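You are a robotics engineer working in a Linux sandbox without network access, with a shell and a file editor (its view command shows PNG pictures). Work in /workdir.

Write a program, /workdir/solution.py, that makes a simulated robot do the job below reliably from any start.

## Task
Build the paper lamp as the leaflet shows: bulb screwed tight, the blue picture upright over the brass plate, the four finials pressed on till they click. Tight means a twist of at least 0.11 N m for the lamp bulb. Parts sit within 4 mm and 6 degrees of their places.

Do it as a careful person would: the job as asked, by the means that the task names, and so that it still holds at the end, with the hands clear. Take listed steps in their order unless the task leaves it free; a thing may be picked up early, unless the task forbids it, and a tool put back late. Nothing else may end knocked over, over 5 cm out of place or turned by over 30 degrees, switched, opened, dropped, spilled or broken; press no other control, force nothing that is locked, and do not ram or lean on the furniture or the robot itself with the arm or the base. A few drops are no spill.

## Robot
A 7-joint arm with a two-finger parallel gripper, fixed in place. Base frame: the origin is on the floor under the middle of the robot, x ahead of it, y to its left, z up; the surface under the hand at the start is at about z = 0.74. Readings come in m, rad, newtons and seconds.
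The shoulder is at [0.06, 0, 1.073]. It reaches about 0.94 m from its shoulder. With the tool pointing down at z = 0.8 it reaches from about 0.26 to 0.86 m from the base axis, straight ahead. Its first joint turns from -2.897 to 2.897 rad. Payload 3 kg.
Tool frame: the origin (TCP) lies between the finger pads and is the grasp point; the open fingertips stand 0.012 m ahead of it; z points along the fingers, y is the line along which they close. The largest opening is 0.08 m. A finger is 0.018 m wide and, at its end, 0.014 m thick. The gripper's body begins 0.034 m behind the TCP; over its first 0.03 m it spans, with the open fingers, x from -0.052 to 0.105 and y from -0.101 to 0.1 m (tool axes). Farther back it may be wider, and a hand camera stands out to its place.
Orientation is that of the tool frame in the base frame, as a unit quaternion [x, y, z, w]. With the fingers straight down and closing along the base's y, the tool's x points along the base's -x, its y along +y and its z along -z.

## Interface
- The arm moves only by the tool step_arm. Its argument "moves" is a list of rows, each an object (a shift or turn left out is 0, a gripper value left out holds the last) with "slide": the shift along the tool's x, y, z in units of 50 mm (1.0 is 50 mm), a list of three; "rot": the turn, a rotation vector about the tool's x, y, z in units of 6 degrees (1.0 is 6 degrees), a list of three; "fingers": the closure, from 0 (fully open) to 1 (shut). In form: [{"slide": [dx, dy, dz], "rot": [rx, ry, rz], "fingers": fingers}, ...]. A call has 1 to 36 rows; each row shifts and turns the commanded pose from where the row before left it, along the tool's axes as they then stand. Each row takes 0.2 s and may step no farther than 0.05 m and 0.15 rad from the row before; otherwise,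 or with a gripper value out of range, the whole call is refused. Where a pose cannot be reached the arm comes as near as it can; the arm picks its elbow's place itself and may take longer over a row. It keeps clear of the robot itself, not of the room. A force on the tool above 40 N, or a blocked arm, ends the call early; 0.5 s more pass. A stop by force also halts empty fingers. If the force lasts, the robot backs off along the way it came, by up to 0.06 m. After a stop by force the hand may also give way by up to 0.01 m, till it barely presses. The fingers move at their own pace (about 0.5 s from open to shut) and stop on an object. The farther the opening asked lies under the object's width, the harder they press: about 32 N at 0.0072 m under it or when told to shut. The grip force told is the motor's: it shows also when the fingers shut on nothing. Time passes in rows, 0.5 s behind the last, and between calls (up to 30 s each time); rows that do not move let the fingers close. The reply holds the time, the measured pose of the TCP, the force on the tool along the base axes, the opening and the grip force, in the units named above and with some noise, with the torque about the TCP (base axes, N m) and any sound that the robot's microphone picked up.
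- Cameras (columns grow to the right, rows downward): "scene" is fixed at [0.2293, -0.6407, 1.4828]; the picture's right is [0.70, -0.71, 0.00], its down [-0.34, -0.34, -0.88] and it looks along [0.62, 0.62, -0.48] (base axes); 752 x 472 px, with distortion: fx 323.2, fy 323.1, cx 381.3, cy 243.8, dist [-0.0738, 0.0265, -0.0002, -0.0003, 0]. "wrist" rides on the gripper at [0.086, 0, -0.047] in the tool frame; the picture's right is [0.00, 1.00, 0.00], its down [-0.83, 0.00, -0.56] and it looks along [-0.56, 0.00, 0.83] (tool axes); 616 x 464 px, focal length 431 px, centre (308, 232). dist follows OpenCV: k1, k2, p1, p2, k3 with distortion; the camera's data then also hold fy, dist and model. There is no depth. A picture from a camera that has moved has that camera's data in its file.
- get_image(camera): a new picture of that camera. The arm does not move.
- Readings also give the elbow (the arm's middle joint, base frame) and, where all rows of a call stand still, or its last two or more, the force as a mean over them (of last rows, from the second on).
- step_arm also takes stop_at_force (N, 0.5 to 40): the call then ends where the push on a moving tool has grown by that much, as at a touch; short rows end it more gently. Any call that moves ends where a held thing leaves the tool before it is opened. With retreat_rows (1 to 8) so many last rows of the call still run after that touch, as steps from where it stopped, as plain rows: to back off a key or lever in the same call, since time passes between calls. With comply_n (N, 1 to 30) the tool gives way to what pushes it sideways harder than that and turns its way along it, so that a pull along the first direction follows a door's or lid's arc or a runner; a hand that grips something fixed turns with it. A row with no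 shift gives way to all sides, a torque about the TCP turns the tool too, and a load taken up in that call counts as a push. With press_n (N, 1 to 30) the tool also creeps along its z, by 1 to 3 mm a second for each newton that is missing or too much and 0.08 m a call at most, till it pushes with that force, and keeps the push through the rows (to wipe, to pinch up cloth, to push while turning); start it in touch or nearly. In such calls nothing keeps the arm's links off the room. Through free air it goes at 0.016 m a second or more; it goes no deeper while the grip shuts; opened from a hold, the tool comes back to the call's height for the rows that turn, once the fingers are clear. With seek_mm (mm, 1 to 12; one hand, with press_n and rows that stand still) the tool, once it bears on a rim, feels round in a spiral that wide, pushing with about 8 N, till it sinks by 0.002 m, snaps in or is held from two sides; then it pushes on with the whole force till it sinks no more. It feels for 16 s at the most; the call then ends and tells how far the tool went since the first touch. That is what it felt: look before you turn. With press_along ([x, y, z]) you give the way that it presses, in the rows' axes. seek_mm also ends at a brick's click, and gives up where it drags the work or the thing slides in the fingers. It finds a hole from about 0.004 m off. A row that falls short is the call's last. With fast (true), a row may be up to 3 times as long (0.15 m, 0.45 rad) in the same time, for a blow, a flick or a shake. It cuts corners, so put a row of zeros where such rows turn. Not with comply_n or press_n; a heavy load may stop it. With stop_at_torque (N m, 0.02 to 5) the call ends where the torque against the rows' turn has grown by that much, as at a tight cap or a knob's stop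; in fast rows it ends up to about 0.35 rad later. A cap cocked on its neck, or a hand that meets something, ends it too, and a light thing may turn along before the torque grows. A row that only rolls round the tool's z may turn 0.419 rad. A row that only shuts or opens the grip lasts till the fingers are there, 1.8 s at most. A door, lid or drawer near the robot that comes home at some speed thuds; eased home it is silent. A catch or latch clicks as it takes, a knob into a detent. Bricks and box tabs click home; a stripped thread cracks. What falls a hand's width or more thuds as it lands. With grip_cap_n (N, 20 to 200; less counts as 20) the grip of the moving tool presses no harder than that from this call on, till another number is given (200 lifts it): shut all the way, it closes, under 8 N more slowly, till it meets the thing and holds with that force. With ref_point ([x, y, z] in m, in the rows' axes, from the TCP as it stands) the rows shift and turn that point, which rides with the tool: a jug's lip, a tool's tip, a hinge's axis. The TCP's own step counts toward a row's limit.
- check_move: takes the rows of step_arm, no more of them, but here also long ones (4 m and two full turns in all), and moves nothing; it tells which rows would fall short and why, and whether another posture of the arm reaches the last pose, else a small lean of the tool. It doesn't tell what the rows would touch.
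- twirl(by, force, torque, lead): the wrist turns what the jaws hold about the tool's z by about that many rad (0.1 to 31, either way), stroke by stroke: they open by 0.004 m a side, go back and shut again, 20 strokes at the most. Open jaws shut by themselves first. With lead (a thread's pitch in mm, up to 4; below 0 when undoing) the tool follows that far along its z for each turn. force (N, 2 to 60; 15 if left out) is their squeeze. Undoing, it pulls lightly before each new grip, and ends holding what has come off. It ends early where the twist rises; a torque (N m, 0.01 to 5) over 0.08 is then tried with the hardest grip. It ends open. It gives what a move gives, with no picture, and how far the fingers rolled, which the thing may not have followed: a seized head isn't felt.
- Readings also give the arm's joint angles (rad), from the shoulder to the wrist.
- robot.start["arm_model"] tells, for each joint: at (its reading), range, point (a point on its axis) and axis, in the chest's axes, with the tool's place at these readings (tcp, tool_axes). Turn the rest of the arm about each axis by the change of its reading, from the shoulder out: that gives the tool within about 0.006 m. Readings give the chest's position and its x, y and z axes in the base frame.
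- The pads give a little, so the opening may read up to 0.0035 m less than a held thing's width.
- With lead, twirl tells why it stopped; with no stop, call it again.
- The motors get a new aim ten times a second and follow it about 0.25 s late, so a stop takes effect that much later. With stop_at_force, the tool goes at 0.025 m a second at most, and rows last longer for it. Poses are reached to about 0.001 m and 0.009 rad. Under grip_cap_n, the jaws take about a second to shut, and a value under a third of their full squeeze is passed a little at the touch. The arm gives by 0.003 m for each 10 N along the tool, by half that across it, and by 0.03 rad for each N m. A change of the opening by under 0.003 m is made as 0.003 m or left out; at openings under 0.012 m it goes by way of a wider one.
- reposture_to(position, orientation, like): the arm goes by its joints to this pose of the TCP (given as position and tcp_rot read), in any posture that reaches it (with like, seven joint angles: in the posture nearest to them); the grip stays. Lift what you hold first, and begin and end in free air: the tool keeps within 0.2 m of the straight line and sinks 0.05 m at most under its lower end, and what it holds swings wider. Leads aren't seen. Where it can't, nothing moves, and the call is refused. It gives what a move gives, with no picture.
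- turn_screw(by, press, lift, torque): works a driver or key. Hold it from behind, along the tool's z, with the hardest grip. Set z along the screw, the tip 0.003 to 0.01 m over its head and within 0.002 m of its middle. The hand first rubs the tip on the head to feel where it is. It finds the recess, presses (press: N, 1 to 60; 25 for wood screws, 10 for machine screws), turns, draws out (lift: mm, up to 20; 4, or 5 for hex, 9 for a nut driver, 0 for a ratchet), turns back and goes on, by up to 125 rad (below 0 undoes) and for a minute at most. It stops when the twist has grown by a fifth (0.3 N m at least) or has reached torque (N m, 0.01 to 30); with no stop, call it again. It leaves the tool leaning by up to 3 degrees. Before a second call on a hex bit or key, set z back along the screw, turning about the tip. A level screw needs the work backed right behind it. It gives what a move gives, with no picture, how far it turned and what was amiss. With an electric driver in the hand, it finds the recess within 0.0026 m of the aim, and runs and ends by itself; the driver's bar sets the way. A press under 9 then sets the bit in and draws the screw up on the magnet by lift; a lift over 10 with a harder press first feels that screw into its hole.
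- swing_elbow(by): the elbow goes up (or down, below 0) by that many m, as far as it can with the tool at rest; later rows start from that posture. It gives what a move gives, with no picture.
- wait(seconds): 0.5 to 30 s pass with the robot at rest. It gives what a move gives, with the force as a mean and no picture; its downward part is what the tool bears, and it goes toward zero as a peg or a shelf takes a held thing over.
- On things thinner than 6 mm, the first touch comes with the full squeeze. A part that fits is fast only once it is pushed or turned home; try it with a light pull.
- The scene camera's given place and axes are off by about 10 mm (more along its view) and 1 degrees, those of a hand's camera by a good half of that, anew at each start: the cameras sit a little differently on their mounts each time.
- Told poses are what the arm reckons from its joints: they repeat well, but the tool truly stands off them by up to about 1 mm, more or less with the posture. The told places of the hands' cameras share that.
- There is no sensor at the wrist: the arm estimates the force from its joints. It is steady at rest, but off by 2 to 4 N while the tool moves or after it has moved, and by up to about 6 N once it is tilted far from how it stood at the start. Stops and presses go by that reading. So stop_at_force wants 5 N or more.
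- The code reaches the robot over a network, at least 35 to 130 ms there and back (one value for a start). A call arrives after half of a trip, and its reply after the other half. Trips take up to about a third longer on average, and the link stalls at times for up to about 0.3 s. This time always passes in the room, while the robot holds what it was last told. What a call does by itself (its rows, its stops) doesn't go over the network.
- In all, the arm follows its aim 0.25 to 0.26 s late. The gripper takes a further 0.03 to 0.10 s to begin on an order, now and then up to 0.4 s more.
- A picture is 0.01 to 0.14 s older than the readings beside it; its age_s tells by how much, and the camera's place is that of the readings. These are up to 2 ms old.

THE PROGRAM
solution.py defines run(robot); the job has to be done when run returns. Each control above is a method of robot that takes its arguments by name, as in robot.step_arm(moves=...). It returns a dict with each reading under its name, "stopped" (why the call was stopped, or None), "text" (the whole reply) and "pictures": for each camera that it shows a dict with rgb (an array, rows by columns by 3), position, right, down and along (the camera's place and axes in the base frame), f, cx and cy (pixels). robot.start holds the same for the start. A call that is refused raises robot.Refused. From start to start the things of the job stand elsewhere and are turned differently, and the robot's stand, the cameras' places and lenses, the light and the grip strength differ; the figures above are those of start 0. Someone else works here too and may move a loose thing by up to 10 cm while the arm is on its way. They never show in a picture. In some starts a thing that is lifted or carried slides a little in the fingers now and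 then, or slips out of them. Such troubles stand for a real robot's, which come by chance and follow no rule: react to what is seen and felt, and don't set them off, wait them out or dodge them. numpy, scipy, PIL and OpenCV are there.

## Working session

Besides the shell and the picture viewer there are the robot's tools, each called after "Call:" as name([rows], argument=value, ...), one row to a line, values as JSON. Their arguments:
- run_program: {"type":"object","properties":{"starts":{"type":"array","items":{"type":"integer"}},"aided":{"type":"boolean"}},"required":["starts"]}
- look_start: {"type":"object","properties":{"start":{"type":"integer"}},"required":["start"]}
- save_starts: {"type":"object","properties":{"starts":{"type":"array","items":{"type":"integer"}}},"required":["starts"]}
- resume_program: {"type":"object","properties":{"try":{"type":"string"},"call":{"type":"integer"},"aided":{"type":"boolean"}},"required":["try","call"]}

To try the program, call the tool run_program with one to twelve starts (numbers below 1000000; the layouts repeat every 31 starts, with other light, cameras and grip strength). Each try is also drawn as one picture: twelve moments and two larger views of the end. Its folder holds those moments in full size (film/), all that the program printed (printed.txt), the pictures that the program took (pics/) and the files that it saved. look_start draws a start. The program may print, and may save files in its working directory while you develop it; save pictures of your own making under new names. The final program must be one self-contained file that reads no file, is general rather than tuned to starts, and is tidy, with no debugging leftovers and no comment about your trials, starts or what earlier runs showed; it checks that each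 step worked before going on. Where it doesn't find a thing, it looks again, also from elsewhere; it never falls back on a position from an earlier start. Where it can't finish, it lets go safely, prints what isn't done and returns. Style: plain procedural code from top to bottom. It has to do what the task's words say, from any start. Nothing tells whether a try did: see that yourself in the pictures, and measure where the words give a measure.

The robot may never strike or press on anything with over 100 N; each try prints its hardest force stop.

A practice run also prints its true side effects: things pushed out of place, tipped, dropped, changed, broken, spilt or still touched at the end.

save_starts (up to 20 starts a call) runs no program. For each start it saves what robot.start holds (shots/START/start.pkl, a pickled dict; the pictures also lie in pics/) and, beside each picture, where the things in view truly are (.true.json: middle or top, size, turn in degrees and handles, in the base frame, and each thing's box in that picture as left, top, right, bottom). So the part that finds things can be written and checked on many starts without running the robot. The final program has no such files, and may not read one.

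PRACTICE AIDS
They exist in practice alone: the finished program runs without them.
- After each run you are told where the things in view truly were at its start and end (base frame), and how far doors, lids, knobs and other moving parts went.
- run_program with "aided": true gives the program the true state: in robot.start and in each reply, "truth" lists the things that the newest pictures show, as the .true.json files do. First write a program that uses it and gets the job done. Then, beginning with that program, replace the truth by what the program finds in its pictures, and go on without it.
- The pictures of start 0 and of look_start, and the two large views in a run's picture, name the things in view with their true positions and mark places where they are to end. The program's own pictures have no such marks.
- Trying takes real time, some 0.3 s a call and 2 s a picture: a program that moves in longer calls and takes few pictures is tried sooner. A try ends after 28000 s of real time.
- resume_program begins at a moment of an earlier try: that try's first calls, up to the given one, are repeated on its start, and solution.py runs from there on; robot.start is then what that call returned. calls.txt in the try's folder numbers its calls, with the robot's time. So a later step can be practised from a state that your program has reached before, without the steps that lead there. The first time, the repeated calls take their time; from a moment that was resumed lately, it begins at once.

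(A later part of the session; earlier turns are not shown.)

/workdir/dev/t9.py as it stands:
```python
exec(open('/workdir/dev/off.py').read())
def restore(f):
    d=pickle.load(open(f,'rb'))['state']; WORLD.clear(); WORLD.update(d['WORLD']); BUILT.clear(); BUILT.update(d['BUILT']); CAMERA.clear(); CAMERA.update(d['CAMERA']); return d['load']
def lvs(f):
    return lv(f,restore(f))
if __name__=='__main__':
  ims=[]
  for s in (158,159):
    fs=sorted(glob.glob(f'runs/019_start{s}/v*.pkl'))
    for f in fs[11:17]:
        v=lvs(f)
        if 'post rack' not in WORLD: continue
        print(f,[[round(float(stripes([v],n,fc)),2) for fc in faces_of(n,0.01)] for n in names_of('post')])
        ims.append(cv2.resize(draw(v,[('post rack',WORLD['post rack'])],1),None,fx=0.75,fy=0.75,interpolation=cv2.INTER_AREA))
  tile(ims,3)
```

```bash
cd /workdir; cat src/60_job.py; cat dev/log.py; cat dev/lg.sh; cat dev/ed.py; cat dev/sh.py; cat dev/res.py
```

```text
# ---------------------------------------------------------------- making room

def distances(points, names):
    """How far each point (..., 3) lies from the nearest of some things."""
    poses, halves = world_boxes([name for name in WORLD if name not in names])
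    local = np.einsum("bji,...bj->...bi", poses[:, :3, :3], points[..., None, :] - poses[:, :3, 3])
    return np.linalg.norm(np.maximum(np.abs(local) - halves, 0), axis=-1).min(-1)


def places_near(pose, step):
    """Shifts of a pose to places among the things of the kit, where there surely is table; the shortest first."""
    ways = np.mgrid[-0.3:0.301:step, -0.3:0.301:step, :1].reshape(3, -1).T
    ways = ways[[cv2.pointPolygonTest(STATE["ground"], tuple(place), True) > 0.03 for place in ways[:, :2] + pose[:2, 3]]]
    return ways[np.argsort(np.linalg.norm(ways, axis=1))]


def loose_small():
    return [name for name in ("bulb", *FINIALS) if name in WORLD and name not in BUILT]


def lamp_site():
    """The pose nearest to the base's at which the arm reaches all round the lamp and has room to work."""
    base = WORLD["base"]
    ways = np.vstack([np.zeros(3), places_near(base, 0.01)])
    centres = base[:3, 3] + ways
    slab = centres[:, None] + np.mgrid[-0.08:0.081:0.02, -0.08:0.081:0.02, -0.025:0].reshape(3, -1).T @ base[:3, :3].T
    radius, moved = np.linalg.norm(centres[:, :2], axis=1), np.linalg.norm(ways, axis=1)
    lacks = [radius - 0.73, 0.5 - radius, 0.225 - np.linalg.norm(centres - WORLD["frame"][:3, 3], axis=1),
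             0.135 - distances(centres + Z * 0.1, POSTS + PANELS),
             0.21 - distances(centres + Z * 0.18, ["leaflet"]),
             (moved > 0) * (0.012 - distances(slab, ["post rack", "panel rack", "block", "frame"]).min(1))]
    crowded = sum(distances(slab, [name]).min(1) < 0.012 for name in loose_small())
    cost = 10 * np.maximum(lacks, 0).sum(0) + moved + (moved > 0) * (0.02 + 0.05 * crowded)
    return shift(ways[cost.argmin()]) @ base


def shift_aside(name, wanted, gone=()):
    """Lays a finial or the bulb where the hand can take it by one of the wanted grips, once some things are gone.

    Tells whether there was a way to do so.
    """
    middle, width, skip = middle_of(name), open_width(name), (name, *gone)
    ways = places_near(middle, 0.03)
    goals = np.array([shift(way) @ middle @ turn(Z * yaw) for way in ways for yaw in np.arange(12) * 30 * DEG])
    goals = goals @ invert(middle) @ WORLD[name]
    goals = goals[gaps(*boxes_of(SHAPES[kind_of(name)], goals), (name, "table")).min(1) > 0.02]
    goals = goals[np.max([hand_gap(goals @ grip, width, (*skip, "table")) for grip in wanted], 0) > 0.015]
    if not len(goals):
        return False
    goals = goals[np.linspace(0, len(goals) - 1, min(len(goals), 100)).astype(int)]
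    cost = np.min([rate_takes(goals @ grip, width, skip)[1] for grip in wanted], 0)
    cost += np.linalg.norm(goals[:, :3, 3] - middle[:3, 3], axis=1)
    order = np.argsort(cost)[:40]
    for grips, width in shifting_grips(name):
        best, grip, joints, index = best_transfer(name, grips, width, goals[order], 0, cost[order], ["lamp"])
        if np.isfinite(best):
            WORLD.pop("lamp", None)
            take(name, grip, width, joints)
            put_down(goals[order[index]])
            return True
    return False


def clear_site(site):
    """Moves the small things that are where the base is to go, or that the hand could not get at beside the lamp."""
    gone = ["base", "frame", "bulb", *POSTS, *PANELS]
    for name in loose_small():
        WORLD["lamp"] = site @ shift(-Z * 0.033)
        covered = apart(site, WORLD["base"]) > 0.004 and distances(middle_of(name)[:3, 3], ["lamp"]) < 0.035
        free = min(rate_takes([WORLD[name] @ grip for grip in grips], width, (name, *gone))[1].min()
                   for grips, width in shifting_grips(name))
        if covered or name != "bulb" and free > 1.8:
            shift_aside(name, sorted(grips_for(name), key=lambda grip: (WORLD[name] @ grip)[2, 2])[:6], gone * (name != "bulb"))
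        WORLD.pop("lamp", None)


def make_room(attempt):
    site = lamp_site()
    clear_site(site)
    if apart(site, WORLD["base"]) > 0.004:
        cost, grip, joints, _ = best_transfer("base", grips_for("base"), open_width("base"), [site], 0)
        if np.isinf(cost):
            raise Trouble("the hand cannot get at the base")
        take("base", grip, open_width("base"), joints)
        put_down(site)
        clear_site(WORLD["base"])


# ---------------------------------------------------------------- building

def at_hand(names):
    names = [name for name in names if name in WORLD and name not in BUILT]
    if not names:
        raise Trouble("a part is not to be seen")
    return names


def fetch(names, seats):
    """Takes the handiest of some parts for the handiest of some seats, and returns that seat; None if there is no way."""
    goals = [WORLD["base"] @ seat for seat in seats]
    plans = [(*best_transfer(name, grips_for(name), open_width(name), goals, DEPTHS[kind_of(name)]), name) for name in at_hand(names)]
    cost, grip, joints, index, name = min(plans, key=lambda plan: plan[0])
    if np.isfinite(cost):
        take(name, grip, open_width(name), joints)
        return seats[index]


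def seat_cost(name, grip, seats):
    return rate_puts([WORLD["base"] @ seat @ grip for seat in seats], open_width(name), DEPTHS[kind_of(name)], [name])[1].min()


def lay_ready(names, seats):
    """Lays one of some finials, or the bulb, so that it can be taken by a grip that serves one of the seats."""
    for name in at_hand(names):
        wanted = [grip for grip in grips_for(name) if (WORLD[name] @ grip)[2, 2] < -0.6 and np.isfinite(seat_cost(name, grip, seats))]
        if wanted and shift_aside(name, wanted):
            return
    raise Trouble(f"the hand cannot get at the {kind_of(names[0])}")


def mount(names, seats):
    seat = fetch(names, seats)
    if seat is None and names == ["bulb"]:
        lay_ready(names, seats)
        seat = fetch(names, seats)
    if seat is None:
        raise Trouble(f"the hand has no way to bring the {kind_of(names[0])} to its seat")
    put_in(seat)


def mount_finial(seats, other_seats):
    """A finial lies, so the hand comes to its peg from the side; where it cannot, it changes its grip on another peg."""
    for _ in range(3):
        parked = [name for name in at_hand(FINIALS) if WORLD[name][2, 3] > TABLE + 0.1]
        seat = fetch(parked or FINIALS, seats)
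        if seat is not None:
            return put_in(seat)
        seat = fetch(FINIALS, other_seats) if other_seats and not parked else None
        if seat is not None:
            park(seat)
        else:
            lay_ready(FINIALS, seats + other_seats)
    raise Trouble("the hand has no way to bring the finial to its peg")


def tighten_bulb():
    def above(yaw):
        return from_above(apply(WORLD["bulb"], Z * 0.047), yaw)

    yaws = np.arange(12) * 30 * DEG
    index, joints = best_path([take_path(above(yaw)) for yaw in yaws], 0, open_width("bulb"), ["bulb"])
    fingers(open_width("bulb"))
    travel(take_path(above(yaws[index]))[0], joints[0])
    expect("base", [look()])
    start = above(yaws[index])
    slide(start, 0.005, stop_at_force=10)
    for _ in range(4):
        tight = "rose to the torque" in call("twirl", by=25, force=15, torque=0.2, lead=3)["text"]
        if tight:
            break
    STATE["aim"] = measured()
    sunk = start[2, 3] - measured()[2, 3]
    BUILT["bulb"] = shift(Z * 0.001) if tight else shift(-Z * sunk) @ BUILT["bulb"]
    WORLD.update(with_parts("base", WORLD["base"]))
    fingers(0.06)
    nudge(Z * 0.07)
    if not tight:
        raise Trouble("the bulb does not get tight")


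def far_first(seats):
    return sorted(seats, key=lambda seat: -np.linalg.norm((WORLD["base"] @ seat)[:2, 3]))


def spun(seat, count):
    return [seat @ turn(Z * 2 * np.pi * index / count) for index in range(count)]


def recover(attempt):
    """Puts back what the hand holds, and looks for the loose things again."""
    if STATE["load"]:
        put_back()
    if "picture" in STATE:
        look_again(attempt)


def persist(step, *arguments):
    """Does a step; after trouble it recovers and tries again."""
    for attempt in range(6):
        try:
            if attempt:
                recover(attempt)
            return step(*arguments) if arguments or step is tighten_bulb else step(attempt)
        except Trouble as trouble:
            print(f"Trouble: {trouble}.")
    raise Trouble("giving up")


def build():
    persist(take_stock)
    persist(make_room)
    persist(mount, ["bulb"], spun(shift(Z * 0.01), 18))
    persist(tighten_bulb)
    corners = [turn(Z * side * QUARTER) @ shift((-0.06, -0.06, 0)) for side in range(4)]
    sides = [turn(Z * side * QUARTER) @ shift((0, -0.06, 0)) for side in range(4)]
    for seat in far_first(corners):
        persist(mount, POSTS, [seat])
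    lattices = [name for name in PANELS if name != STATE["picture"]]
    for seat in far_first(sides[1:]):
        persist(mount, lattices, [seat])
    persist(mount, [STATE["picture"]], sides[:1])
    persist(mount, ["frame"], spun(shift(Z * 0.16), 2))
    sideways = [from_above(Z * 0.013, 0, pitch) for pitch in (QUARTER, -QUARTER)]
    pegs = sorted((spun(shift(Z * 0.172) @ corner, 16) for corner in far_first(corners)),
                  key=lambda seats: -min(seat_cost("finial", grip, seats) for grip in sideways))
    for index, seats in enumerate(pegs):
        persist(mount_finial, seats, sum(pegs[index + 1:], []))


def run(robot):
    STATE.update(robot=robot, reply=robot.start, load=None, snapped=False)
    STATE["aim"] = measured()
    load_arm(robot.start)
    CAMERA.update(mount=invert(measured()) @ camera_pose(robot.start["pictures"]["wrist"]), error=np.eye(4))
    WORLD["table"] = shift(Z * TABLE)
    try:
        build()
        print("Not seen in place:", inspect(PARTS[1:]))
    except Trouble:
        print("Not done.")



# ---- dev logging (appended after src)
import pickle, time, builtins, json
np.set_printoptions(precision=2, suppress=True, linewidth=220)
_LOG=open('log.txt','w')
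def L(*a):
    builtins.print('%6.1f'%STATE['reply']['clock'],*a,file=_LOG); _LOG.flush()
def print(*a):
    L('PRINT',*a); builtins.print('%.0f'%STATE['reply']['clock'],*a)
_STD=('clock','position','tcp_rot','contact_force','ft_torque','grip_width','grasp_force','joint angles','elbow','chest position','chest axes','mean force',"joints allow a turn about the tool's z of")
_N=[0]; _TR={}
_KIND={'paper lamp base':'base','lamp post':'post','white lattice panel':'panel','blue picture panel':'panel','lamp top frame':'frame','lamp bulb':'bulb','brass finial':'finial'}
_MID={'base':-0.006,'post':0.0835,'panel':0.079,'frame':0.029,'bulb':0.033,'finial':0.016}
def _truth(r):
    T=r.get('truth') or []
    return T['things'] if isinstance(T,dict) else T
class _Robot:
    def __init__(s,r): s.r=r; s.start=r.start; s.Refused=r.Refused
    def __getattr__(s,k):
        def f(**a):
            _N[0]+=1; r=getattr(s.r,k)(**a)
            if k=='get_image':
                r['read']={k:v for k,v in STATE['reply'].items() if k not in('pictures',)}; r['state']=dict(WORLD=dict(WORLD),BUILT=dict(BUILT),CAMERA=dict(CAMERA),load=STATE['load'],HOMES=dict(HOMES),STATE={k:v for k,v in STATE.items() if k not in('robot','reply')})
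                pickle.dump(r,open('v%03d.pkl'%_N[0],'wb')); _TR['now']=_truth(r); L('  #%d picture'%_N[0])
            elif k!='wait':
                x=[l[:75] for l in r['text'].split('\n') if l.split(':')[0] not in _STD and l.strip() and not l.startswith('truth')]
                o={q:v for q,v in a.items() if q not in('moves','position','orientation','like','press_along')}
                L('  #%d'%_N[0],k[:4],o or '',np.array(r['position'])*1000,'F',np.array(r['contact_force']).round(0),'g %.1f'%(r['grip_width']*1000),x or '')
            return r
        return f
def _vs(name,pose):
    k=kind_of(name); T=[t for t in _TR.get('now',[]) if _KIND.get(t['name'])==k]
    if not T: return ''
    m=apply(pose,Z*_MID[k]); t=min(T,key=lambda t:np.linalg.norm(m-t['centre']))
    return 'est-true %s dyaw %.1f tilt est %.1f true %s'%((m-t['centre'])*1000,wrap(yaw_of(pose)-t['yaw']*DEG)/DEG,np.arccos(min(pose[2,2],1))/DEG,t['tilt'])
def _wrap(fn,before=None,after=None):
    f=globals()[fn]
    def g(*a,**k):
        if before: before(*a,**k)
        r=f(*a,**k)
        if after: after(r,*a,**k)
        return r
    globals()[fn]=g
_F=[]
_wrap('fit',after=lambda r,*a,**k:_F.append((round(float(r[1]),2),int(r[2]))))
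_wrap('follow',after=lambda r,n,v,*a:L('follow',n,r,_F[-1:],_vs(n,WORLD[n]) if len(v)==1 else ''))
_wrap('search',before=lambda *a:_F.clear(),after=lambda r,n,v:L('search',n,r,sorted(_F)[::-1][:3],WORLD[n][:3,3]*1000 if r else ''))
def _cl0(v): _TR['held']=STATE['load'][1]; _F.clear()
def _cl1(r,v):
    d=STATE['load'][1]@invert(_TR['held']); L('load',STATE['load'][0],_F,'change',d[:3,3]*1000,Rotation.from_matrix(d[:3,:3]).as_rotvec()/DEG,_vs(STATE['load'][0],v['tool']@STATE['load'][1]))
_wrap('check_load',_cl0,_cl1)
_wrap('take',before=lambda n,g,w,j:L('TAKE',n,'at',WORLD[n][:3,3]*1000,'lean %.0f'%(np.arccos(min(1,-(WORLD[n]@g)[2,2]))/DEG),'w',w))
_wrap('lower',after=lambda r,*a:L('lower rest %.1f'%(r*1000)))
_wrap('enter',after=lambda r,g,*a:L('enter',r,'%.1f'%(height_over(g)*1000)))
_wrap('sits_right',after=lambda r,n,v:L('sits',n,r,_F[-1]))
_wrap('put_down',before=lambda g:L('PUT DOWN',g[:3,3]*1000))
_wrap('turn_to_match',after=lambda r,n,s,p:L('match',n,np.array(s),r))
_wrap('lamp_site',after=lambda r:L('SITE',r[:3,3]*1000,'from',WORLD['base'][:3,3]*1000))
_wrap('take_stock',after=lambda r,*a:pickle.dump(dict(WORLD=dict(WORLD),ground=STATE['ground'],picture=STATE['picture'],start={k:v for k,v in STATE['robot'].start.items() if k!='pictures'},reply={k:v for k,v in STATE['reply'].items() if k!='pictures'},CAMERA=dict(CAMERA)),open('stock.pk','wb')))
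_run=run
def run(robot):
    t=time.time(); _run(_Robot(robot)); L('real',time.time()-t)
# lg.sh RUNDIR FROM TO [all]: compact log
f=$(ls -d /workdir/runs/*_start$1 | tail -1)/log.txt
awk -v a=$2 -v b=$3 '$1>=a && $1<=b' $f | if [ -n "$4" ]; then cat; else grep -v "picture$" | grep -v "step  \[\|repo  \["; fi | sed "s/stopped in row \([0-9]*\): the force on the tool changed.*/STOP\1/; s/'stop_at_force'/saf/; s/est-true/e-t/; s/tilt est/tilt/; s/  */ /g" | cut -c1-170
def sub(f,a,b):
    f='/workdir/'+f; s=open(f).read(); assert s.count(a)==1,(f,s.count(a),a); open(f,'w').write(s.replace(a,b))
def redef(f,name,new):
    import re
    f='/workdir/'+f; s=open(f).read(); m=re.search(r'^def %s\(.*?(?=\n\n\n|\Z)'%name,s,re.S|re.M); assert m,name
    open(f,'w').write(s[:m.start()]+new.strip('\n')+('\n' if m.end()==len(s) else '')+s[m.end():] if new else s[:m.start()]+s[m.end()+3:])
# sh.py START n1 n2 ...: overlay of the believed world on logged pictures
__name__='x'
exec(open('/workdir/dev/t9.py').read())
d=sorted(glob.glob(f'/workdir/runs/*{sys.argv[1]}' if '_' in sys.argv[1] else f'/workdir/runs/*_start{sys.argv[1]}'))[-1]; ims=[]
for n in sys.argv[2:]:
    raw=n.endswith('r'); v=lvs(d+'/v%03d.pkl'%int(n.rstrip('r')))
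    things=[('base',WORLD['base'])] if 'base' in WORLD else []
    things+=[(k,p) for k,p in WORLD.items() if kind_of(k) in('finial','bulb','frame') and k not in BUILT]
    if v['load']: things.append((v['load'][0],v['tool']@v['load'][1]))
    im=draw(v,[] if raw else things,1); cv2.putText(im,n,(5,20),0,0.7,(0,255,255),2); ims.append(im)
tile(ims,2,'/tmp/m2.png')

def resume(robot,d,n):
    import glob
    d=sorted(glob.glob('/workdir/runs/0*_start%d'%d))[0] if isinstance(d,int) else '/workdir/runs/'+d
    s=pickle.load(open(d+'/stock.pk','rb')); v=pickle.load(open(d+'/v%03d.pkl'%n,'rb')); st=v['state']
    load_arm(s['start']); WORLD.update(st['WORLD']); BUILT.update(st['BUILT']); CAMERA.update(st['CAMERA']); HOMES.update(st.get('HOMES',{})); STATE['snapped']=False
    STATE.update(robot=_Robot(robot),reply=v['read'],load=st['load'],ground=s['ground'],picture=s['picture'],width=v['read']['grip_width'])
    STATE.update(st.get('STATE',{})); STATE.setdefault('aim',measured()); _N[0]=n
```

```bash
cd /workdir; for d in runs/024_start*; do n=${d##*start}; [ -f $d/stock.pk ] && cp $d/stock.pk dev/stock/$((n%31)).pk; done; ls dev/stock | wc -l; for n in 184 185 189 190 192; do echo == $n; cat runs/024_start$n/printed.txt | head -20; done; grep -n "enter\|lower rest" runs/024_start184/log.txt | head -20
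```

```text
31
== 184
176 Trouble: the bulb does not go into its seat.
290 Trouble: the bulb is not in its seat.
330 Trouble: the bulb is not where it should be.
368 Trouble: the bulb is not where it should be.
409 Trouble: the bulb is not where it should be.
449 Trouble: the bulb is not where it should be.
449 Not done.
== 185
753 Trouble: no free route.
753 Trouble: no free route.
753 Trouble: no free route.
753 Trouble: no free route.
753 Trouble: no free route.
753 Trouble: no free route.
753 Not done.
== 189
412 Trouble: the base is not where it should be.
476 Trouble: the base is not where it should be.
543 Trouble: the base is not where it should be.
610 Trouble: the base is not where it should be.
677 Trouble: the base is not where it should be.
744 Trouble: the base is not where it should be.
744 Not done.
== 190
351 Trouble: the base is not where it should be.
419 Trouble: the base is not where it should be.
485 Trouble: the base is not where it should be.
554 Trouble: the base is not where it should be.
621 Trouble: the base is not where it should be.
690 Trouble: the base is not where it should be.
690 Not done.
== 192
129 Trouble: the hand cannot get at the bulb.
157 Trouble: the hand cannot get at the bulb.
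183 Trouble: the hand cannot get at the bulb.
210 Trouble: the hand cannot get at the bulb.
235 Trouble: the hand cannot get at the bulb.
258 Trouble: the hand cannot get at the bulb.
258 Not done.
68: 113.6 lower rest 2.3
93: 150.8 enter True 8.8
97: 156.4 lower rest 8.7
108: 168.1 enter True 8.8
112: 173.7 lower rest 8.9
121: 188.7 lower rest -7.6
166: 246.1 enter True 8.8
170: 251.8 lower rest 8.8
181: 263.9 enter True 7.9
185: 269.5 lower rest 7.9
```

```bash
cd /workdir; bash dev/lg.sh 184 90 300 all | cut -c1-150
```

```text
 96.3 #52 repo [730.3 96.3 858.9] F [ 0. 0. -2.] g 53.0 
 102.2 #54 picture
 102.2 follow base True [(0.96, 1178)] e-t [-0.46 0.36 0.14] dyaw 0.1 tilt 0.0 true 0
 102.2 #55 step [728.6 95.8 823.2] F [ 0. -1. -3.] g 53.0 
 103.5 #56 step {saf: 10} [728.6 95.9 788.9] F [ 0. -3. -1.] g 53.0 
 105.4 #57 step [728.6 95.7 789. ] F [ 0. -3. -1.] g 31.9 
 106.4 #58 step [728.4 96.1 828.1] F [ 0. -2. -14.] g 31.9 
 108.0 PUT DOWN [720.34 96.39 773.15]
 108.0 #59 repo [721.1 96.4 821. ] F [ -1. -2. -13.] g 31.9 
 108.9 #60 step {saf: 6} [720.6 96.7 800.7] F [ 1. -2. -13.] g 31.9 
 110.5 #61 step {saf: 6} [720.4 96.6 791.3] F [ 0. -2. -12.] g 31.9 ['STOP13
 113.6 lower rest 2.3
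 113.6 #62 step [720.6 96.7 791.7] F [ 1. -2. -1.] g 51.9 
 114.6 #63 step [720. 95.8 851.7] F [ 1. -2. -2.] g 51.9 
 115.9 #64 repo [ 693.6 96.1 1047.6] F [ 0. -2. -1.] g 51.9 
 122.5 #66 picture
 122.5 follow base True [(0.98, 942)] e-t [1.43 0.3 0.15] dyaw 0.3 tilt 0.0 true 0
 122.5 TAKE bulb at [432.81 7.16 746.83] lean 30 w 0.055999999999999994
 122.5 #67 step [ 693.7 96.1 1047.5] F [ 0. -2. -1.] g 55.9 
 126.8 #68 repo [504.3 44.1 819.9] F [ 1. -1. -2.] g 55.9 
 130.2 #70 picture
 130.2 follow bulb True [(0.82, 242)] e-t [0.92 0.4 0.37] dyaw -132.7 tilt 75.0 true 75
 130.2 #71 step [487.5 36.2 789.7] F [ 2. -2. -1.] g 55.9 
 131.3 #72 step {saf: 10} [472.1 28. 758.5] F [ 1. 0. -0.] g 55.9 
 133.3 #73 step [471.9 28.1 758.8] F [ 1. 0. -0.] g 35.9 
 134.8 #74 step [471.2 27.8 799.1] F [-0. -2. -2.] g 35.9 
 136.3 #75 step [471.9 27.8 860. ] F [-1. -0. -0.] g 35.9 
 137.5 #76 repo [722.8 97.3 873.4] F [ 0. -2. -0.] g 35.9 
 142.9 #78 picture
 142.9 load bulb [(0.46, 94), (0.35, 79), (0.35, 89), (0.27, 69), (0.28, 83), (0.52, 108), (0.52, 106), (0.57, 114), (0.58, 117), (0.47, 98)] change [
 142.9 follow base True [(0.93, 668)] e-t [-0.27 0.62 0.16] dyaw 0.3 tilt 0.0 true 0
 142.9 #79 step {saf: 8} [722.7 87. 860.1] F [ 0. -2. -0.] g 35.9 
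 144.5 #80 step [721.9 86.6 857.8] F [ 0. -2. 0.] g 35.9 
 145.3 #81 step [721.9 86.9 855.8] F [ 0. -2. 0.] g 35.9 
 146.0 #82 step [722. 86.5 853.5] F [-0. -2. 0.] g 35.9 
 146.8 #83 step {saf: 5} [722.3 86.2 841.5] F [ 1. -3. -1.] g 35.9 ['STOP17
 150.8 enter True 8.8
 150.8 #84 step {saf: 6} [722.5 86.1 841.5] F [ 1. -3. -0.] g 35.9 ['STOP4
 152.3 #85 step {saf: 9} [723.1 86. 841.4] F [ 0. -3. 0.] g 35.9 ['STOP7
 154.2 #86 step {saf: 13} [723.6 86.1 841.4] F [-0. -3. -1.] g 35.9 ['STOP8
 156.4 lower rest 8.7
 156.4 #87 step {saf: 15} [722.2 86.3 875.5] F [ 0. -3. -3.] g 35.9 
 158.3 #88 repo [722.3 86.4 875.5] F [ 0. -3. -2.] g 35.9 
 160.5 #90 picture
 160.5 load bulb [(0.49, 98), (0.4, 79), (0.29, 72), (0.24, 65), (0.17, 51), (0.39, 84), (0.44, 98), (0.46, 105), (0.33, 80), (0.5, 100)] change [ 0. 
 160.5 follow base True [(0.93, 679)] e-t [-0.15 0.84 0.18] dyaw 0.4 tilt 0.0 true 0
 160.5 #91 step {saf: 8} [722.9 86.7 859.6] F [ 0. -4. -1.] g 35.9 
 162.1 #92 step [723. 86.9 857.7] F [ 0. -4. -0.] g 35.9 
 162.8 #93 step [721.5 87.3 855.7] F [ 0. -4. -0.] g 35.9 
 163.6 #94 step [722.5 86.8 852.9] F [-0. -3. 0.] g 35.9 
 164.4 #95 step {saf: 5} [723.1 86.5 841.5] F [-0. -2. 2.] g 35.9 ['STOP16
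 168.1 enter True 8.8
 168.1 #96 step {saf: 6} [723.1 86.3 841.5] F [-0. -2. 2.] g 35.9 ['STOP5
 169.6 #97 step {saf: 9} [723.2 86.2 841.5] F [-0. -2. 1.] g 35.9 ['STOP6
 171.4 #98 step {saf: 13} [723.5 86.1 841.6] F [ 0. -2. 2.] g 35.9 ['STOP8
 173.7 lower rest 8.9
 173.7 #99 step {saf: 15} [722.3 86.4 874.8] F [ 0. -2. -0.] g 35.9 
 175.6 PRINT Trouble: the bulb does not go into its seat.
 175.6 PUT DOWN [431.86 6.29 746.83]
 175.6 #100 step [722.3 87. 919.6] F [ 2. -3. -0.] g 35.9 
 177.1 #101 repo [471.6 27.6 919.5] F [ 0. -3. -1.] g 35.9 
 181.0 #102 step [471.5 28.3 802. ] F [-1. -1. -0.] g 35.9 
 182.4 #103 step {saf: 6} [471.3 28.4 782.7] F [-1. -1. 0.] g 35.9 
 183.9 #104 step {saf: 6} [472.2 28.3 762.8] F [-1. -1. -0.] g 35.9 
 188.7 lower rest -7.6
 188.7 #105 step [472.2 28.3 762.7] F [-1. -1. -0.] g 56.0 
 189.7 #106 step [498.3 42.3 815. ] F [ 1. -1. -3.] g 56.0 
 192.3 #108 picture
 192.3 follow bulb True [(0.82, 244)] e-t [ 0.63 -0.11 -0.63] dyaw -132.5 tilt 75.0 true 75
 192.3 #109 repo [ 441.5 187.7 1210.1] F [-1. -2. -4.] g 56.0 
 198.4 #111 picture
 198.4 #112 repo [ 487.2 -112.9 1209.8] F [-1. -2. -3.] g 56.0 
 201.6 #114 picture
 201.6 #115 repo [ 701.8 -241.6 1209.2] F [ 1. -4. -3.] g 56.0 
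 205.1 #117 picture
 205.1 #118 repo [ 763.1 12.4 1208.8] F [-1. -3. -3.] g 56.0 
 208.6 #120 picture
 208.6 #121 repo [ 716.1 260.7 1208.3] F [-2. -5. -2.] g 56.0 
 211.4 #123 picture
 211.4 #124 repo [ 583.6 490.1 1208.7] F [-0. -5. -0.] g 56.0 
 214.2 #126 picture
 214.2 #127 repo [ 341.8 470.5 1209. ] F [ 1. -4. -0.] g 56.0 
 218.1 #129 picture
 218.1 follow base True [(0.89, 3066)] 
 218.1 follow frame True [(0.86, 2386)] 
 218.1 follow bulb True [(0.87, 211)] 
 218.1 follow finial:0 True [(0.9, 213)] 
 218.1 follow finial:1 True [(0.91, 341)] 
 218.1 follow finial:2 True [(0.98, 271)] 
 218.1 follow finial:3 True [(0.96, 161)] 
 218.1 TAKE bulb at [431.39 7.73 746.83] lean 30 w 0.055999999999999994
 218.1 #130 step [ 341.9 470.4 1209.1] F [ 0. -4. -0.] g 56.0 
 220.1 #131 repo [503.1 44.7 819.4] F [ 0. -1. -0.] g 56.0 
 225.8 #133 picture
 225.8 follow bulb True [(0.83, 245)] e-t [ 0.79 0.11 -0.63] dyaw -133.1 tilt 75.0 true 75
 225.8 #134 step [487.1 37. 789.4] F [ 1. -1. -1.] g 56.0 
 226.9 #135 step {saf: 10} [472.3 28.8 759.1] F [ 1. -2. 0.] g 56.0 
 228.9 #136 step [472.4 28.8 759.1] F [ 2. -2. 0.] g 35.9 
 230.4 #137 step [471.8 28.6 798.7] F [-0. -2. -2.] g 35.9 
 231.9 #138 step [471.9 28.9 859.7] F [ 2. 0. -2.] g 35.9 
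 233.1 #139 repo [722.8 97.1 873.9] F [-1. -3. -0.] g 35.9 
 238.4 #141 picture
 238.4 load bulb [(0.33, 68), (0.39, 88), (0.35, 88), (0.23, 60), (0.32, 90), (0.33, 68), (0.43, 86), (0.52, 105), (0.54, 108), (0.34, 69)] change [-6
 238.4 follow base True [(0.94, 673)] e-t [-0.62 0.48 0.2 ] dyaw 0.3 tilt 0.0 true 0
 238.4 #142 step {saf: 8} [722.9 86.7 860.2] F [-1. -3. -1.] g 35.9 
 240.0 #143 step [723.2 85.9 858.4] F [-1. -3. -1.] g 35.9 
 240.8 #144 step [722.7 86.7 856.1] F [-1. -4. -2.] g 35.9 
 241.6 #145 step [721.9 86.4 854.3] F [-1. -4. -2.] g 35.9 
 242.3 #146 step {saf: 5} [722.3 86.3 842.3] F [-1. -2. -1.] g 35.9 ['STOP16
 246.1 enter True 8.8
 246.1 #147 step {saf: 6} [722.6 86.2 842.3] F [-2. -3. -1.] g 35.9 ['STOP5
 247.6 #148 step {saf: 9} [723.1 85.9 842.3] F [-2. -3. -0.] g 35.9 ['STOP7
 249.4 #149 step {saf: 13} [723.2 86.1 842.3] F [-1. -3. -1.] g 35.9 ['STOP9
 251.8 lower rest 8.8
 251.8 #150 step {saf: 15} [722.7 85.9 875.7] F [-2. -3. -2.] g 35.9 
 253.7 #151 repo [723.2 86.2 876.1] F [-2. -3. -2.] g 35.9 
 255.8 #153 picture
 255.8 load bulb [(0.52, 104), (0.54, 113), (0.41, 99), (0.29, 83), (0.18, 56), (0.44, 96), (0.41, 94), (0.45, 107), (0.31, 80), (0.52, 103)] change [
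 255.8 follow base True [(0.94, 684)] e-t [-0.33 0.49 0.21] dyaw 0.4 tilt 0.0 true 0
 255.8 #154 step {saf: 8} [722.9 86.5 861.5] F [-1. -4. -1.] g 35.9 
 257.5 #155 step [723.4 85.6 859.2] F [-0. -4. -1.] g 35.9 
 258.2 #156 step [722.7 86.5 857.4] F [-0. -3. -0.] g 35.9 
 259.0 #157 step [723.3 86.2 855.2] F [-0. -3. -1.] g 35.9 
 259.9 #158 step {saf: 5} [723.4 85.8 842.3] F [ 1. -4. 0.] g 35.9 ['STOP17
 263.9 enter True 7.9
 263.9 #159 step {saf: 6} [723.6 85.7 842.3] F [ 1. -5. 0.] g 35.9 ['STOP5
 265.4 #160 step {saf: 9} [723.8 85.4 842.3] F [ 1. -4. -0.] g 35.9 ['STOP6
 267.2 #161 step {saf: 13} [723.7 85.5 842.3] F [ 0. -4. -1.] g 35.9 ['STOP8
 269.5 lower rest 7.9
 269.5 #162 step [723.7 85.5 842.2] F [ 1. -4. -2.] g 56.0 
 270.4 #163 step [730.5 44.3 883.8] F [ 0. -4. 2.] g 56.0 
 271.8 #164 repo [ 632.9 97.6 1034.5] F [ 1. -3. -0.] g 56.0 
 277.1 #166 picture
 277.1 follow base True [(0.9, 876)] e-t [1.41 0.26 0.21] dyaw 0.3 tilt 0.0 true 0
 277.1 sits bulb False (0.07, 7)
 277.1 #167 repo [ 654.1 195.1 1021.6] F [-1. -2. -1.] g 56.0 
 281.1 #169 picture
 281.1 follow base True [(0.86, 795)] e-t [ 1.14 -0.3 0.2 ] dyaw 0.3 tilt 0.0 true 0
 281.1 sits bulb False (0.06, 7)
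 281.1 #170 repo [ 654.9 -1. 1022. ] F [ 1. -1. -1.] g 56.0 
 286.4 #172 picture
 286.4 follow base True [(0.87, 830)] e-t [1.25 0.48 0.2 ] dyaw 0.4 tilt 0.0 true 0
 286.4 sits bulb False (0.11, 13)
 286.4 #173 repo [543. 97.6 982.2] F [ 0. -1. -2.] g 56.0 
 290.4 #175 picture
 290.4 follow base True [(0.94, 718)] e-t [1.85 0.01 0.2 ] dyaw 0.3 tilt 0.0 true 0
 290.4 sits bulb False (0.04, 1)
 290.4 PRINT Trouble: the bulb is not in its seat.
 290.4 #176 repo [ 470. 100.3 1209.6] F [-1. -3. -3.] g 56.0 
 297.2 #178 picture
 297.2 #179 repo [ 456.8 -203.3 1210. ] F [-1. -2. -2.] g 56.0 
```

```bash
cd /workdir; python3 dev/sh.py 184 70 78 78r 141r 166r 175r; grep "load bulb" runs/024_start184/log.txt | sed 's/.*change/change/'; grep -h "load bulb" runs/024_*/log.txt | sed 's/\[(.*)\] change/change/'
```

```text
change [-6.52 -0.22  9.85] [ 0.01 -0.   -0.01] est-true [-1.61 12.63 -2.22] dyaw -164.8 tilt est 0.4 true 1
change [ 0. -0.  0.] [0. 0. 0.] est-true [-2.07 12.21 -1.7 ] dyaw -164.8 tilt est 0.3 true 1
change [-6.46  0.08 10.01] [-0.01 -0.    0.01] est-true [-2.53 12.3  -2.11] dyaw -164.6 tilt est 0.4 true 1
change [0.6  0.05 0.73] [-0. -0.  0.] est-true [-2.83 12.43 -2.8 ] dyaw -164.5 tilt est 0.4 true 1
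 225.9 load bulb change [ 0.34 -0.04  0.11] [-0.  0. -0.] est-true [-0.72 -0.81  0.13] dyaw -164.7 tilt est 0.1 true 0
 105.8 load bulb change [-0.98 -0.01 -0.29] [-0.  0. -0.] est-true [0.95 1.63 1.12] dyaw -166.0 tilt est 0.0 true 1
 171.6 load bulb change [ 0.3  -0.14 -0.04] [-0. -0. -0.] est-true [ 1.09  0.47 -1.35] dyaw -165.7 tilt est 0.2 true 1
 229.8 load bulb change [-1.32  0.01 -0.24] [ 0. -0.  0.] est-true [2.17 0.68 0.93] dyaw -166.0 tilt est 0.2 true 0
 106.6 load bulb change [ 0.31 -0.02  0.07] [ 0. -0.  0.] est-true [-0.22  1.16 -1.55] dyaw -164.7 tilt est 0.2 true 0
 142.9 load bulb change [-6.52 -0.22  9.85] [ 0.01 -0.   -0.01] est-true [-1.61 12.63 -2.22] dyaw -164.8 tilt est 0.4 true 1
 160.5 load bulb change [ 0. -0.  0.] [0. 0. 0.] est-true [-2.07 12.21 -1.7 ] dyaw -164.8 tilt est 0.3 true 1
 238.4 load bulb change [-6.46  0.08 10.01] [-0.01 -0.    0.01] est-true [-2.53 12.3  -2.11] dyaw -164.6 tilt est 0.4 true 1
 255.8 load bulb change [0.6  0.05 0.73] [-0. -0.  0.] est-true [-2.83 12.43 -2.8 ] dyaw -164.5 tilt est 0.4 true 1
 136.0 load bulb change [0.12 0.03 0.16] [-0.  0. -0.] est-true [-1.88  0.26 -0.7 ] dyaw -164.8 tilt est 0.2 true 1
 171.1 load bulb change [-0.23 -0.03  0.04] [0. 0. 0.] est-true [1.22 0.73 1.37] dyaw -165.5 tilt est 0.1 true 1
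 209.6 load bulb change [-0.33 -0.02 -0.04] [-0. -0. -0.] est-true [ 0.19  0.81 -0.05] dyaw -165.1 tilt est 0.2 true 1
 145.4 load bulb change [-0.02 -0.01  0.06] [0. 0. 0.] est-true [-1.3   0.56 -0.44] dyaw -164.4 tilt est 0.1 true 1
 125.4 load bulb change [-0.05 -0.02  0.03] [0. 0. 0.] est-true [-0.51  0.51 -0.52] dyaw -164.1 tilt est 0.2 true 0
```

View /tmp/m2.png

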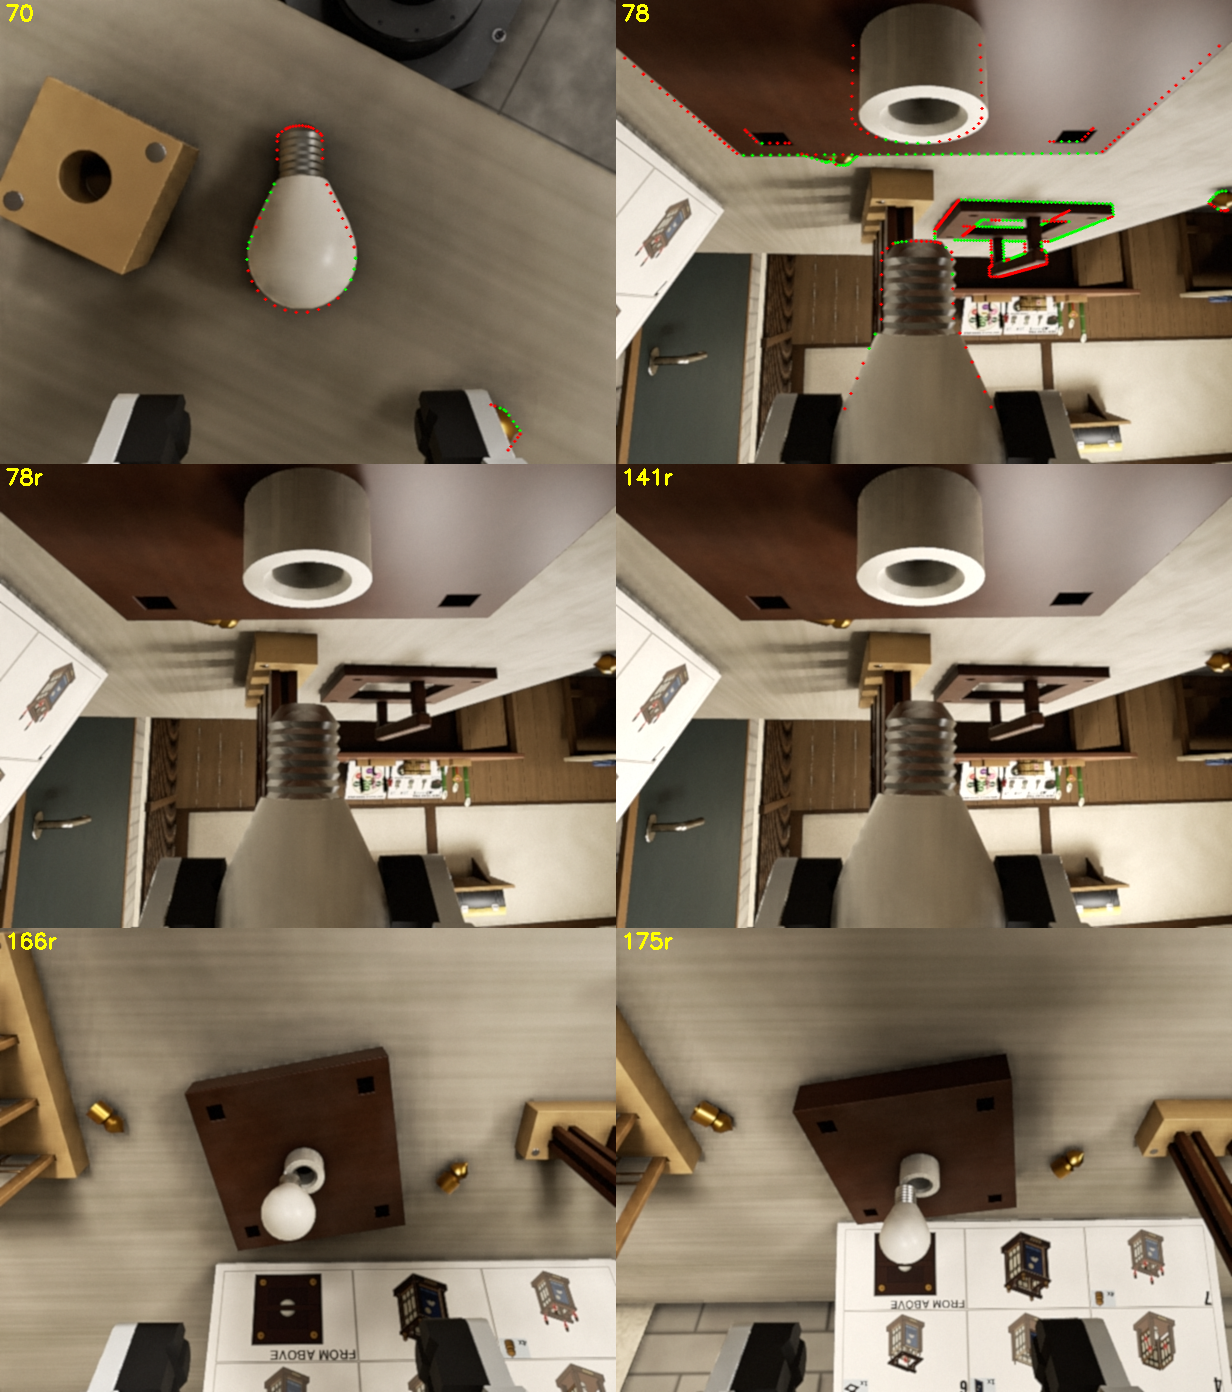

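```bash
cd /workdir; bash dev/lg.sh 189 395 415 all | cut -c1-150 | tail -8;  bash dev/lg.sh 190 340 352 all | cut -c1-150 | tail -6; bash dev/lg.sh 185 715 760 all | cut -c1-150 | tail -32; cat dev/ev1.py; cat dev/t9.py; cat dev/off.py
```

```text
 405.1 #197 step [749. 465.9 918.5] F [ 1. 1. -1.] g 19.7 
 406.2 #198 step [749.3 465.8 959.1] F [ 1. 2. -2.] g 19.7 
 407.8 #199 repo [659.3 134.7 975.5] F [2. 2. 0.] g 19.7 
 411.6 #201 picture
 411.6 load post:1 [(0.94, 371), (0.94, 374)] change [ 0. -0.1 0. ] [ 0.07 -0. -0.04] e-t [-0.56 1.48 0.38] dyaw -0.2 tilt 0.2 true 0
 411.6 follow base False [(0.0, 0)] e-t [-0.33 0.41 0.04] dyaw -0.3 tilt 0.0 true 0
 411.6 PRINT Trouble: the base is not where it should be.
 411.6 #202 repo [749.2 466.6 966.6] F [ 2. 2. -1.] g 19.7 
 348.3 #153 step [622.7 208.2 975.6] F [-1. -2. 1.] g 19.7 
 350.7 #155 picture
 350.7 load post:1 [(0.92, 266), (0.93, 266)] change [ 0. -0.1 0. ] [ 0.04 -0. -0.02] e-t [-0.89 1.41 0.92] dyaw -0.3 tilt 0.2 true 0
 350.7 follow base False [(0.0, 0)] e-t [-1.4 -0.29 0.04] dyaw -0.1 tilt 0.0 true 0
 350.7 PRINT Trouble: the base is not where it should be.
 350.7 #156 repo [748.9 464.6 966.3] F [-2. -2. 1.] g 19.7 
 720.7 #402 picture
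 720.7 follow finial:2 True [(0.82, 146)] e-t [-1.76 -0.76 -0. ] dyaw 175.2 tilt 90.0 true 91
 720.7 #403 step [483.7 307.4 781.6] F [ 1. 1. -1.] g 33.9 
 721.7 #404 step {saf: 10} [476.5 283.5 756.9] F [-2. 1. -1.] g 33.9 
 723.7 #405 step [476.3 283.7 756.8] F [0. 1. 2.] g 16.9 
 724.6 #406 step [475.7 283.7 797. ] F [-0. 0. -0.] g 16.9 
 726.1 #407 step [ 475.1 313.8 1219.6] F [ 0. -0. 1.] g 16.9 
 730.0 #408 repo [ 518.9 289.4 1020.4] F [0. 0. 0.] g 16.9 
 732.2 #409 repo [ 526.1 231.1 1220.1] F [ 0. 0. -1.] g 16.9 
 734.6 #410 step [ 526.9 230.3 1005.9] F [1. 0. 2.] g 16.9 
 738.0 #412 picture
 738.0 load finial:2 [(0.31, 24), (0.64, 59), (0.59, 54), (0.37, 56), (0.44, 68), (0.64, 59)] change [1.48 0. 1.48] [ 0. -0. -0.] e-t [-0.73 0.54 -2.5
 738.0 follow base True [(0.66, 1259)] e-t [-0.47 0.08 -0.07] dyaw 0.4 tilt 0.0 true 0
 738.0 #413 step {saf: 8} [527.5 230.4 992.7] F [-0. -0. 1.] g 16.9 
 739.5 #414 step [527.3 230.5 990. ] F [-1. -0. 1.] g 16.9 
 740.2 #415 step [527.7 230.7 988.8] F [ 1. 0. -0.] g 16.9 
 741.0 #416 step [527.6 230.5 986.6] F [ 2. -0. -0.] g 16.9 
 741.7 #417 step {saf: 5} [527.4 230.7 966.8] F [ 1. -0. 1.] g 16.9 
 746.3 enter True 1.1
 746.3 #418 step {saf: 6} [527.3 231. 965.1] F [ 2. -1. 3.] g 16.9 ['STOP6
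 748.1 lower rest -0.6
 748.1 #419 step {'press_n': 20} [527.5 231.6 963.3] F [ 0. -2. 20.] g 16.9 ['heard: snap']
 750.6 #420 step [527.5 231.5 963.3] F [0. 1. 0.] g 34.1 
 752.1 #421 step [498. 260.5 998.8] F [2. 1. 0.] g 34.1 
 753.4 PRINT Trouble: no free route.
 753.4 PRINT Trouble: no free route.
 753.4 PRINT Trouble: no free route.
 753.4 PRINT Trouble: no free route.
 753.4 PRINT Trouble: no free route.
 753.4 PRINT Trouble: no free route.
 753.4 PRINT Not done.
 753.4 real 762.6062676906586
# relative accuracy load tip vs seat in hover pictures
__name__='x'
exec(open('/workdir/dev/t9.py').read())
import re
KIND={'paper lamp base':'base','lamp post':'post','white lattice panel':'panel','blue picture panel':'panel','lamp top frame':'frame','lamp bulb':'bulb','brass finial':'finial'}
MID={'base':-0.006,'post':0.0835,'panel':0.079,'frame':0.029,'bulb':0.033,'finial':0.016}
def hovers(pat,kinds):
    for d in sorted(glob.glob(pat)):
        last=None
        for f in sorted(glob.glob(d+'/v*.pkl')):
            r=pickle.load(open(f,'rb')); ld=r['state']['load']
            if not ld: last=None; continue
            if last is None or last[0]!=ld[0]: last=ld; n=0
            n+=1
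            if n!=2 or kind_of(ld[0]) not in kinds: continue
            CAMERA.clear(); restore(f); v=lv(f,last); T=r['truth']; T=T['things'] if isinstance(T,dict) else T
            k=kind_of(ld[0]); m=apply(v['tool']@last[1],Z*MID[k]); tl=[t for t in T if KIND.get(t['name'])==k]; tb=[t for t in T if t['name']=='paper lamp base']
            if not tl or not tb: continue
            t=min(tl,key=lambda t:np.linalg.norm(m-t['centre']))
            yield f,v,np.array(t['centre']),np.array(tb[0]['centre'])
exec(open('/workdir/dev/off.py').read())
def restore(f):
    d=pickle.load(open(f,'rb'))['state']; WORLD.clear(); WORLD.update(d['WORLD']); BUILT.clear(); BUILT.update(d['BUILT']); CAMERA.clear(); CAMERA.update(d['CAMERA']); return d['load']
def lvs(f):
    return lv(f,restore(f))
if __name__=='__main__':
  ims=[]
  for s in (158,159):
    fs=sorted(glob.glob(f'runs/019_start{s}/v*.pkl'))
    for f in fs[11:17]:
        v=lvs(f)
        if 'post rack' not in WORLD: continue
        print(f,[[round(float(stripes([v],n,fc)),2) for fc in faces_of(n,0.01)] for n in names_of('post')])
        ims.append(cv2.resize(draw(v,[('post rack',WORLD['post rack'])],1),None,fx=0.75,fy=0.75,interpolation=cv2.INTER_AREA))
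  tile(ims,3)
# offline harness: exec the sources, replay pickled pictures
import glob,pickle,time,sys
for f in sorted(glob.glob('/workdir/src/*.py')): exec(compile(open(f).read(),f,'exec'))
np.set_printoptions(precision=4, suppress=True, linewidth=200)
class Fake:
    def get_image(s,camera): return s.d
    def wait(s,seconds): return s.d['read']
FAKE=Fake()
_s=pickle.load(open('/workdir/shots/0/start.pkl','rb')); STATE['reply']=_s; MOUNT=invert(measured())@camera_pose(_s['pictures']['wrist']); load_arm(_s)
def lv(f,load=None):
    FAKE.d=pickle.load(open(f,'rb')); CAMERA.setdefault('mount',MOUNT); STATE.update(robot=FAKE,reply=FAKE.d['read'],load=load,width=0,snapped=False); v=look(); v['rgb']=FAKE.d['pictures']['wrist']['rgb']; return v
def draw(v,things,sc=2,crop=None):
    im=cv2.resize(np.ascontiguousarray(v['rgb'][:,:,::-1]),None,fx=sc,fy=sc,interpolation=cv2.INTER_CUBIC)
    for n,p in things:
        P,N,C,L=outline(v,with_parts(n,p))
        if not len(P): continue
        px=project(v,P); o,s=find_edges(v,px,N,C,2.5)
        for q,a,b in zip(px,o,s): cv2.circle(im,tuple(int(a) for a in np.round(((q+0.5)*sc-0.5)*4)),4,(0,255,0) if b*ramp(abs(a),2,1)>0.5 else (0,0,255),-1,cv2.LINE_AA,2)
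    if crop is not None:
        c=(project(v,crop[0])*sc).astype(int); h=crop[1]; im=cv2.copyMakeBorder(im,h,h,h,h,0); c=np.clip(c,0,np.array(im.shape[1::-1])-2*h); im=im[c[1]:c[1]+2*h,c[0]:c[0]+2*h]
    return im
def tile(ims,cols,out='/tmp/m1.png'):
    ims=list(ims)
    while len(ims)%cols: ims.append(ims[0]*0)
    cv2.imwrite(out,np.vstack([np.hstack(ims[i:i+cols]) for i in range(0,len(ims),cols)]))
```

```bash
cd /workdir; python3 dev/sh.py 189 201; cp /tmp/m2.png /tmp/a.png; python3 dev/sh.py 190 155; cp /tmp/m2.png /tmp/b.png;  python3 dev/sh.py 185 412; python3 -c "
import cv2,numpy as np
a=[cv2.imread(f)[:,:616] for f in ('/tmp/a.png','/tmp/b.png','/tmp/m2.png')]
cv2.imwrite('/tmp/m2.png',np.hstack(a))"; bash dev/lg.sh 185 725 736 all | cut -c1-200; grep -n "#40[789]\|#421" runs/024_start185/calls.txt | head; sed -n 405,412p runs/024_start185/calls.txt | cut -c1-300
```

```text
 726.1 #407 step [ 475.1 313.8 1219.6] F [ 0. -0. 1.] g 16.9 
 730.0 #408 repo [ 518.9 289.4 1020.4] F [0. 0. 0.] g 16.9 
 732.2 #409 repo [ 526.1 231.1 1220.1] F [ 0. 0. -1.] g 16.9 
 734.6 #410 step [ 526.9 230.3 1005.9] F [1. 0. 2.] g 16.9 
405 724.6 s step_arm
406 726.1 s step_arm
407 730.0 s step_arm
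408 732.2 s reposture_to
409 734.6 s reposture_to
410 736.8 s step_arm
411 738.0 s wait
412 738.1 s get_image
```

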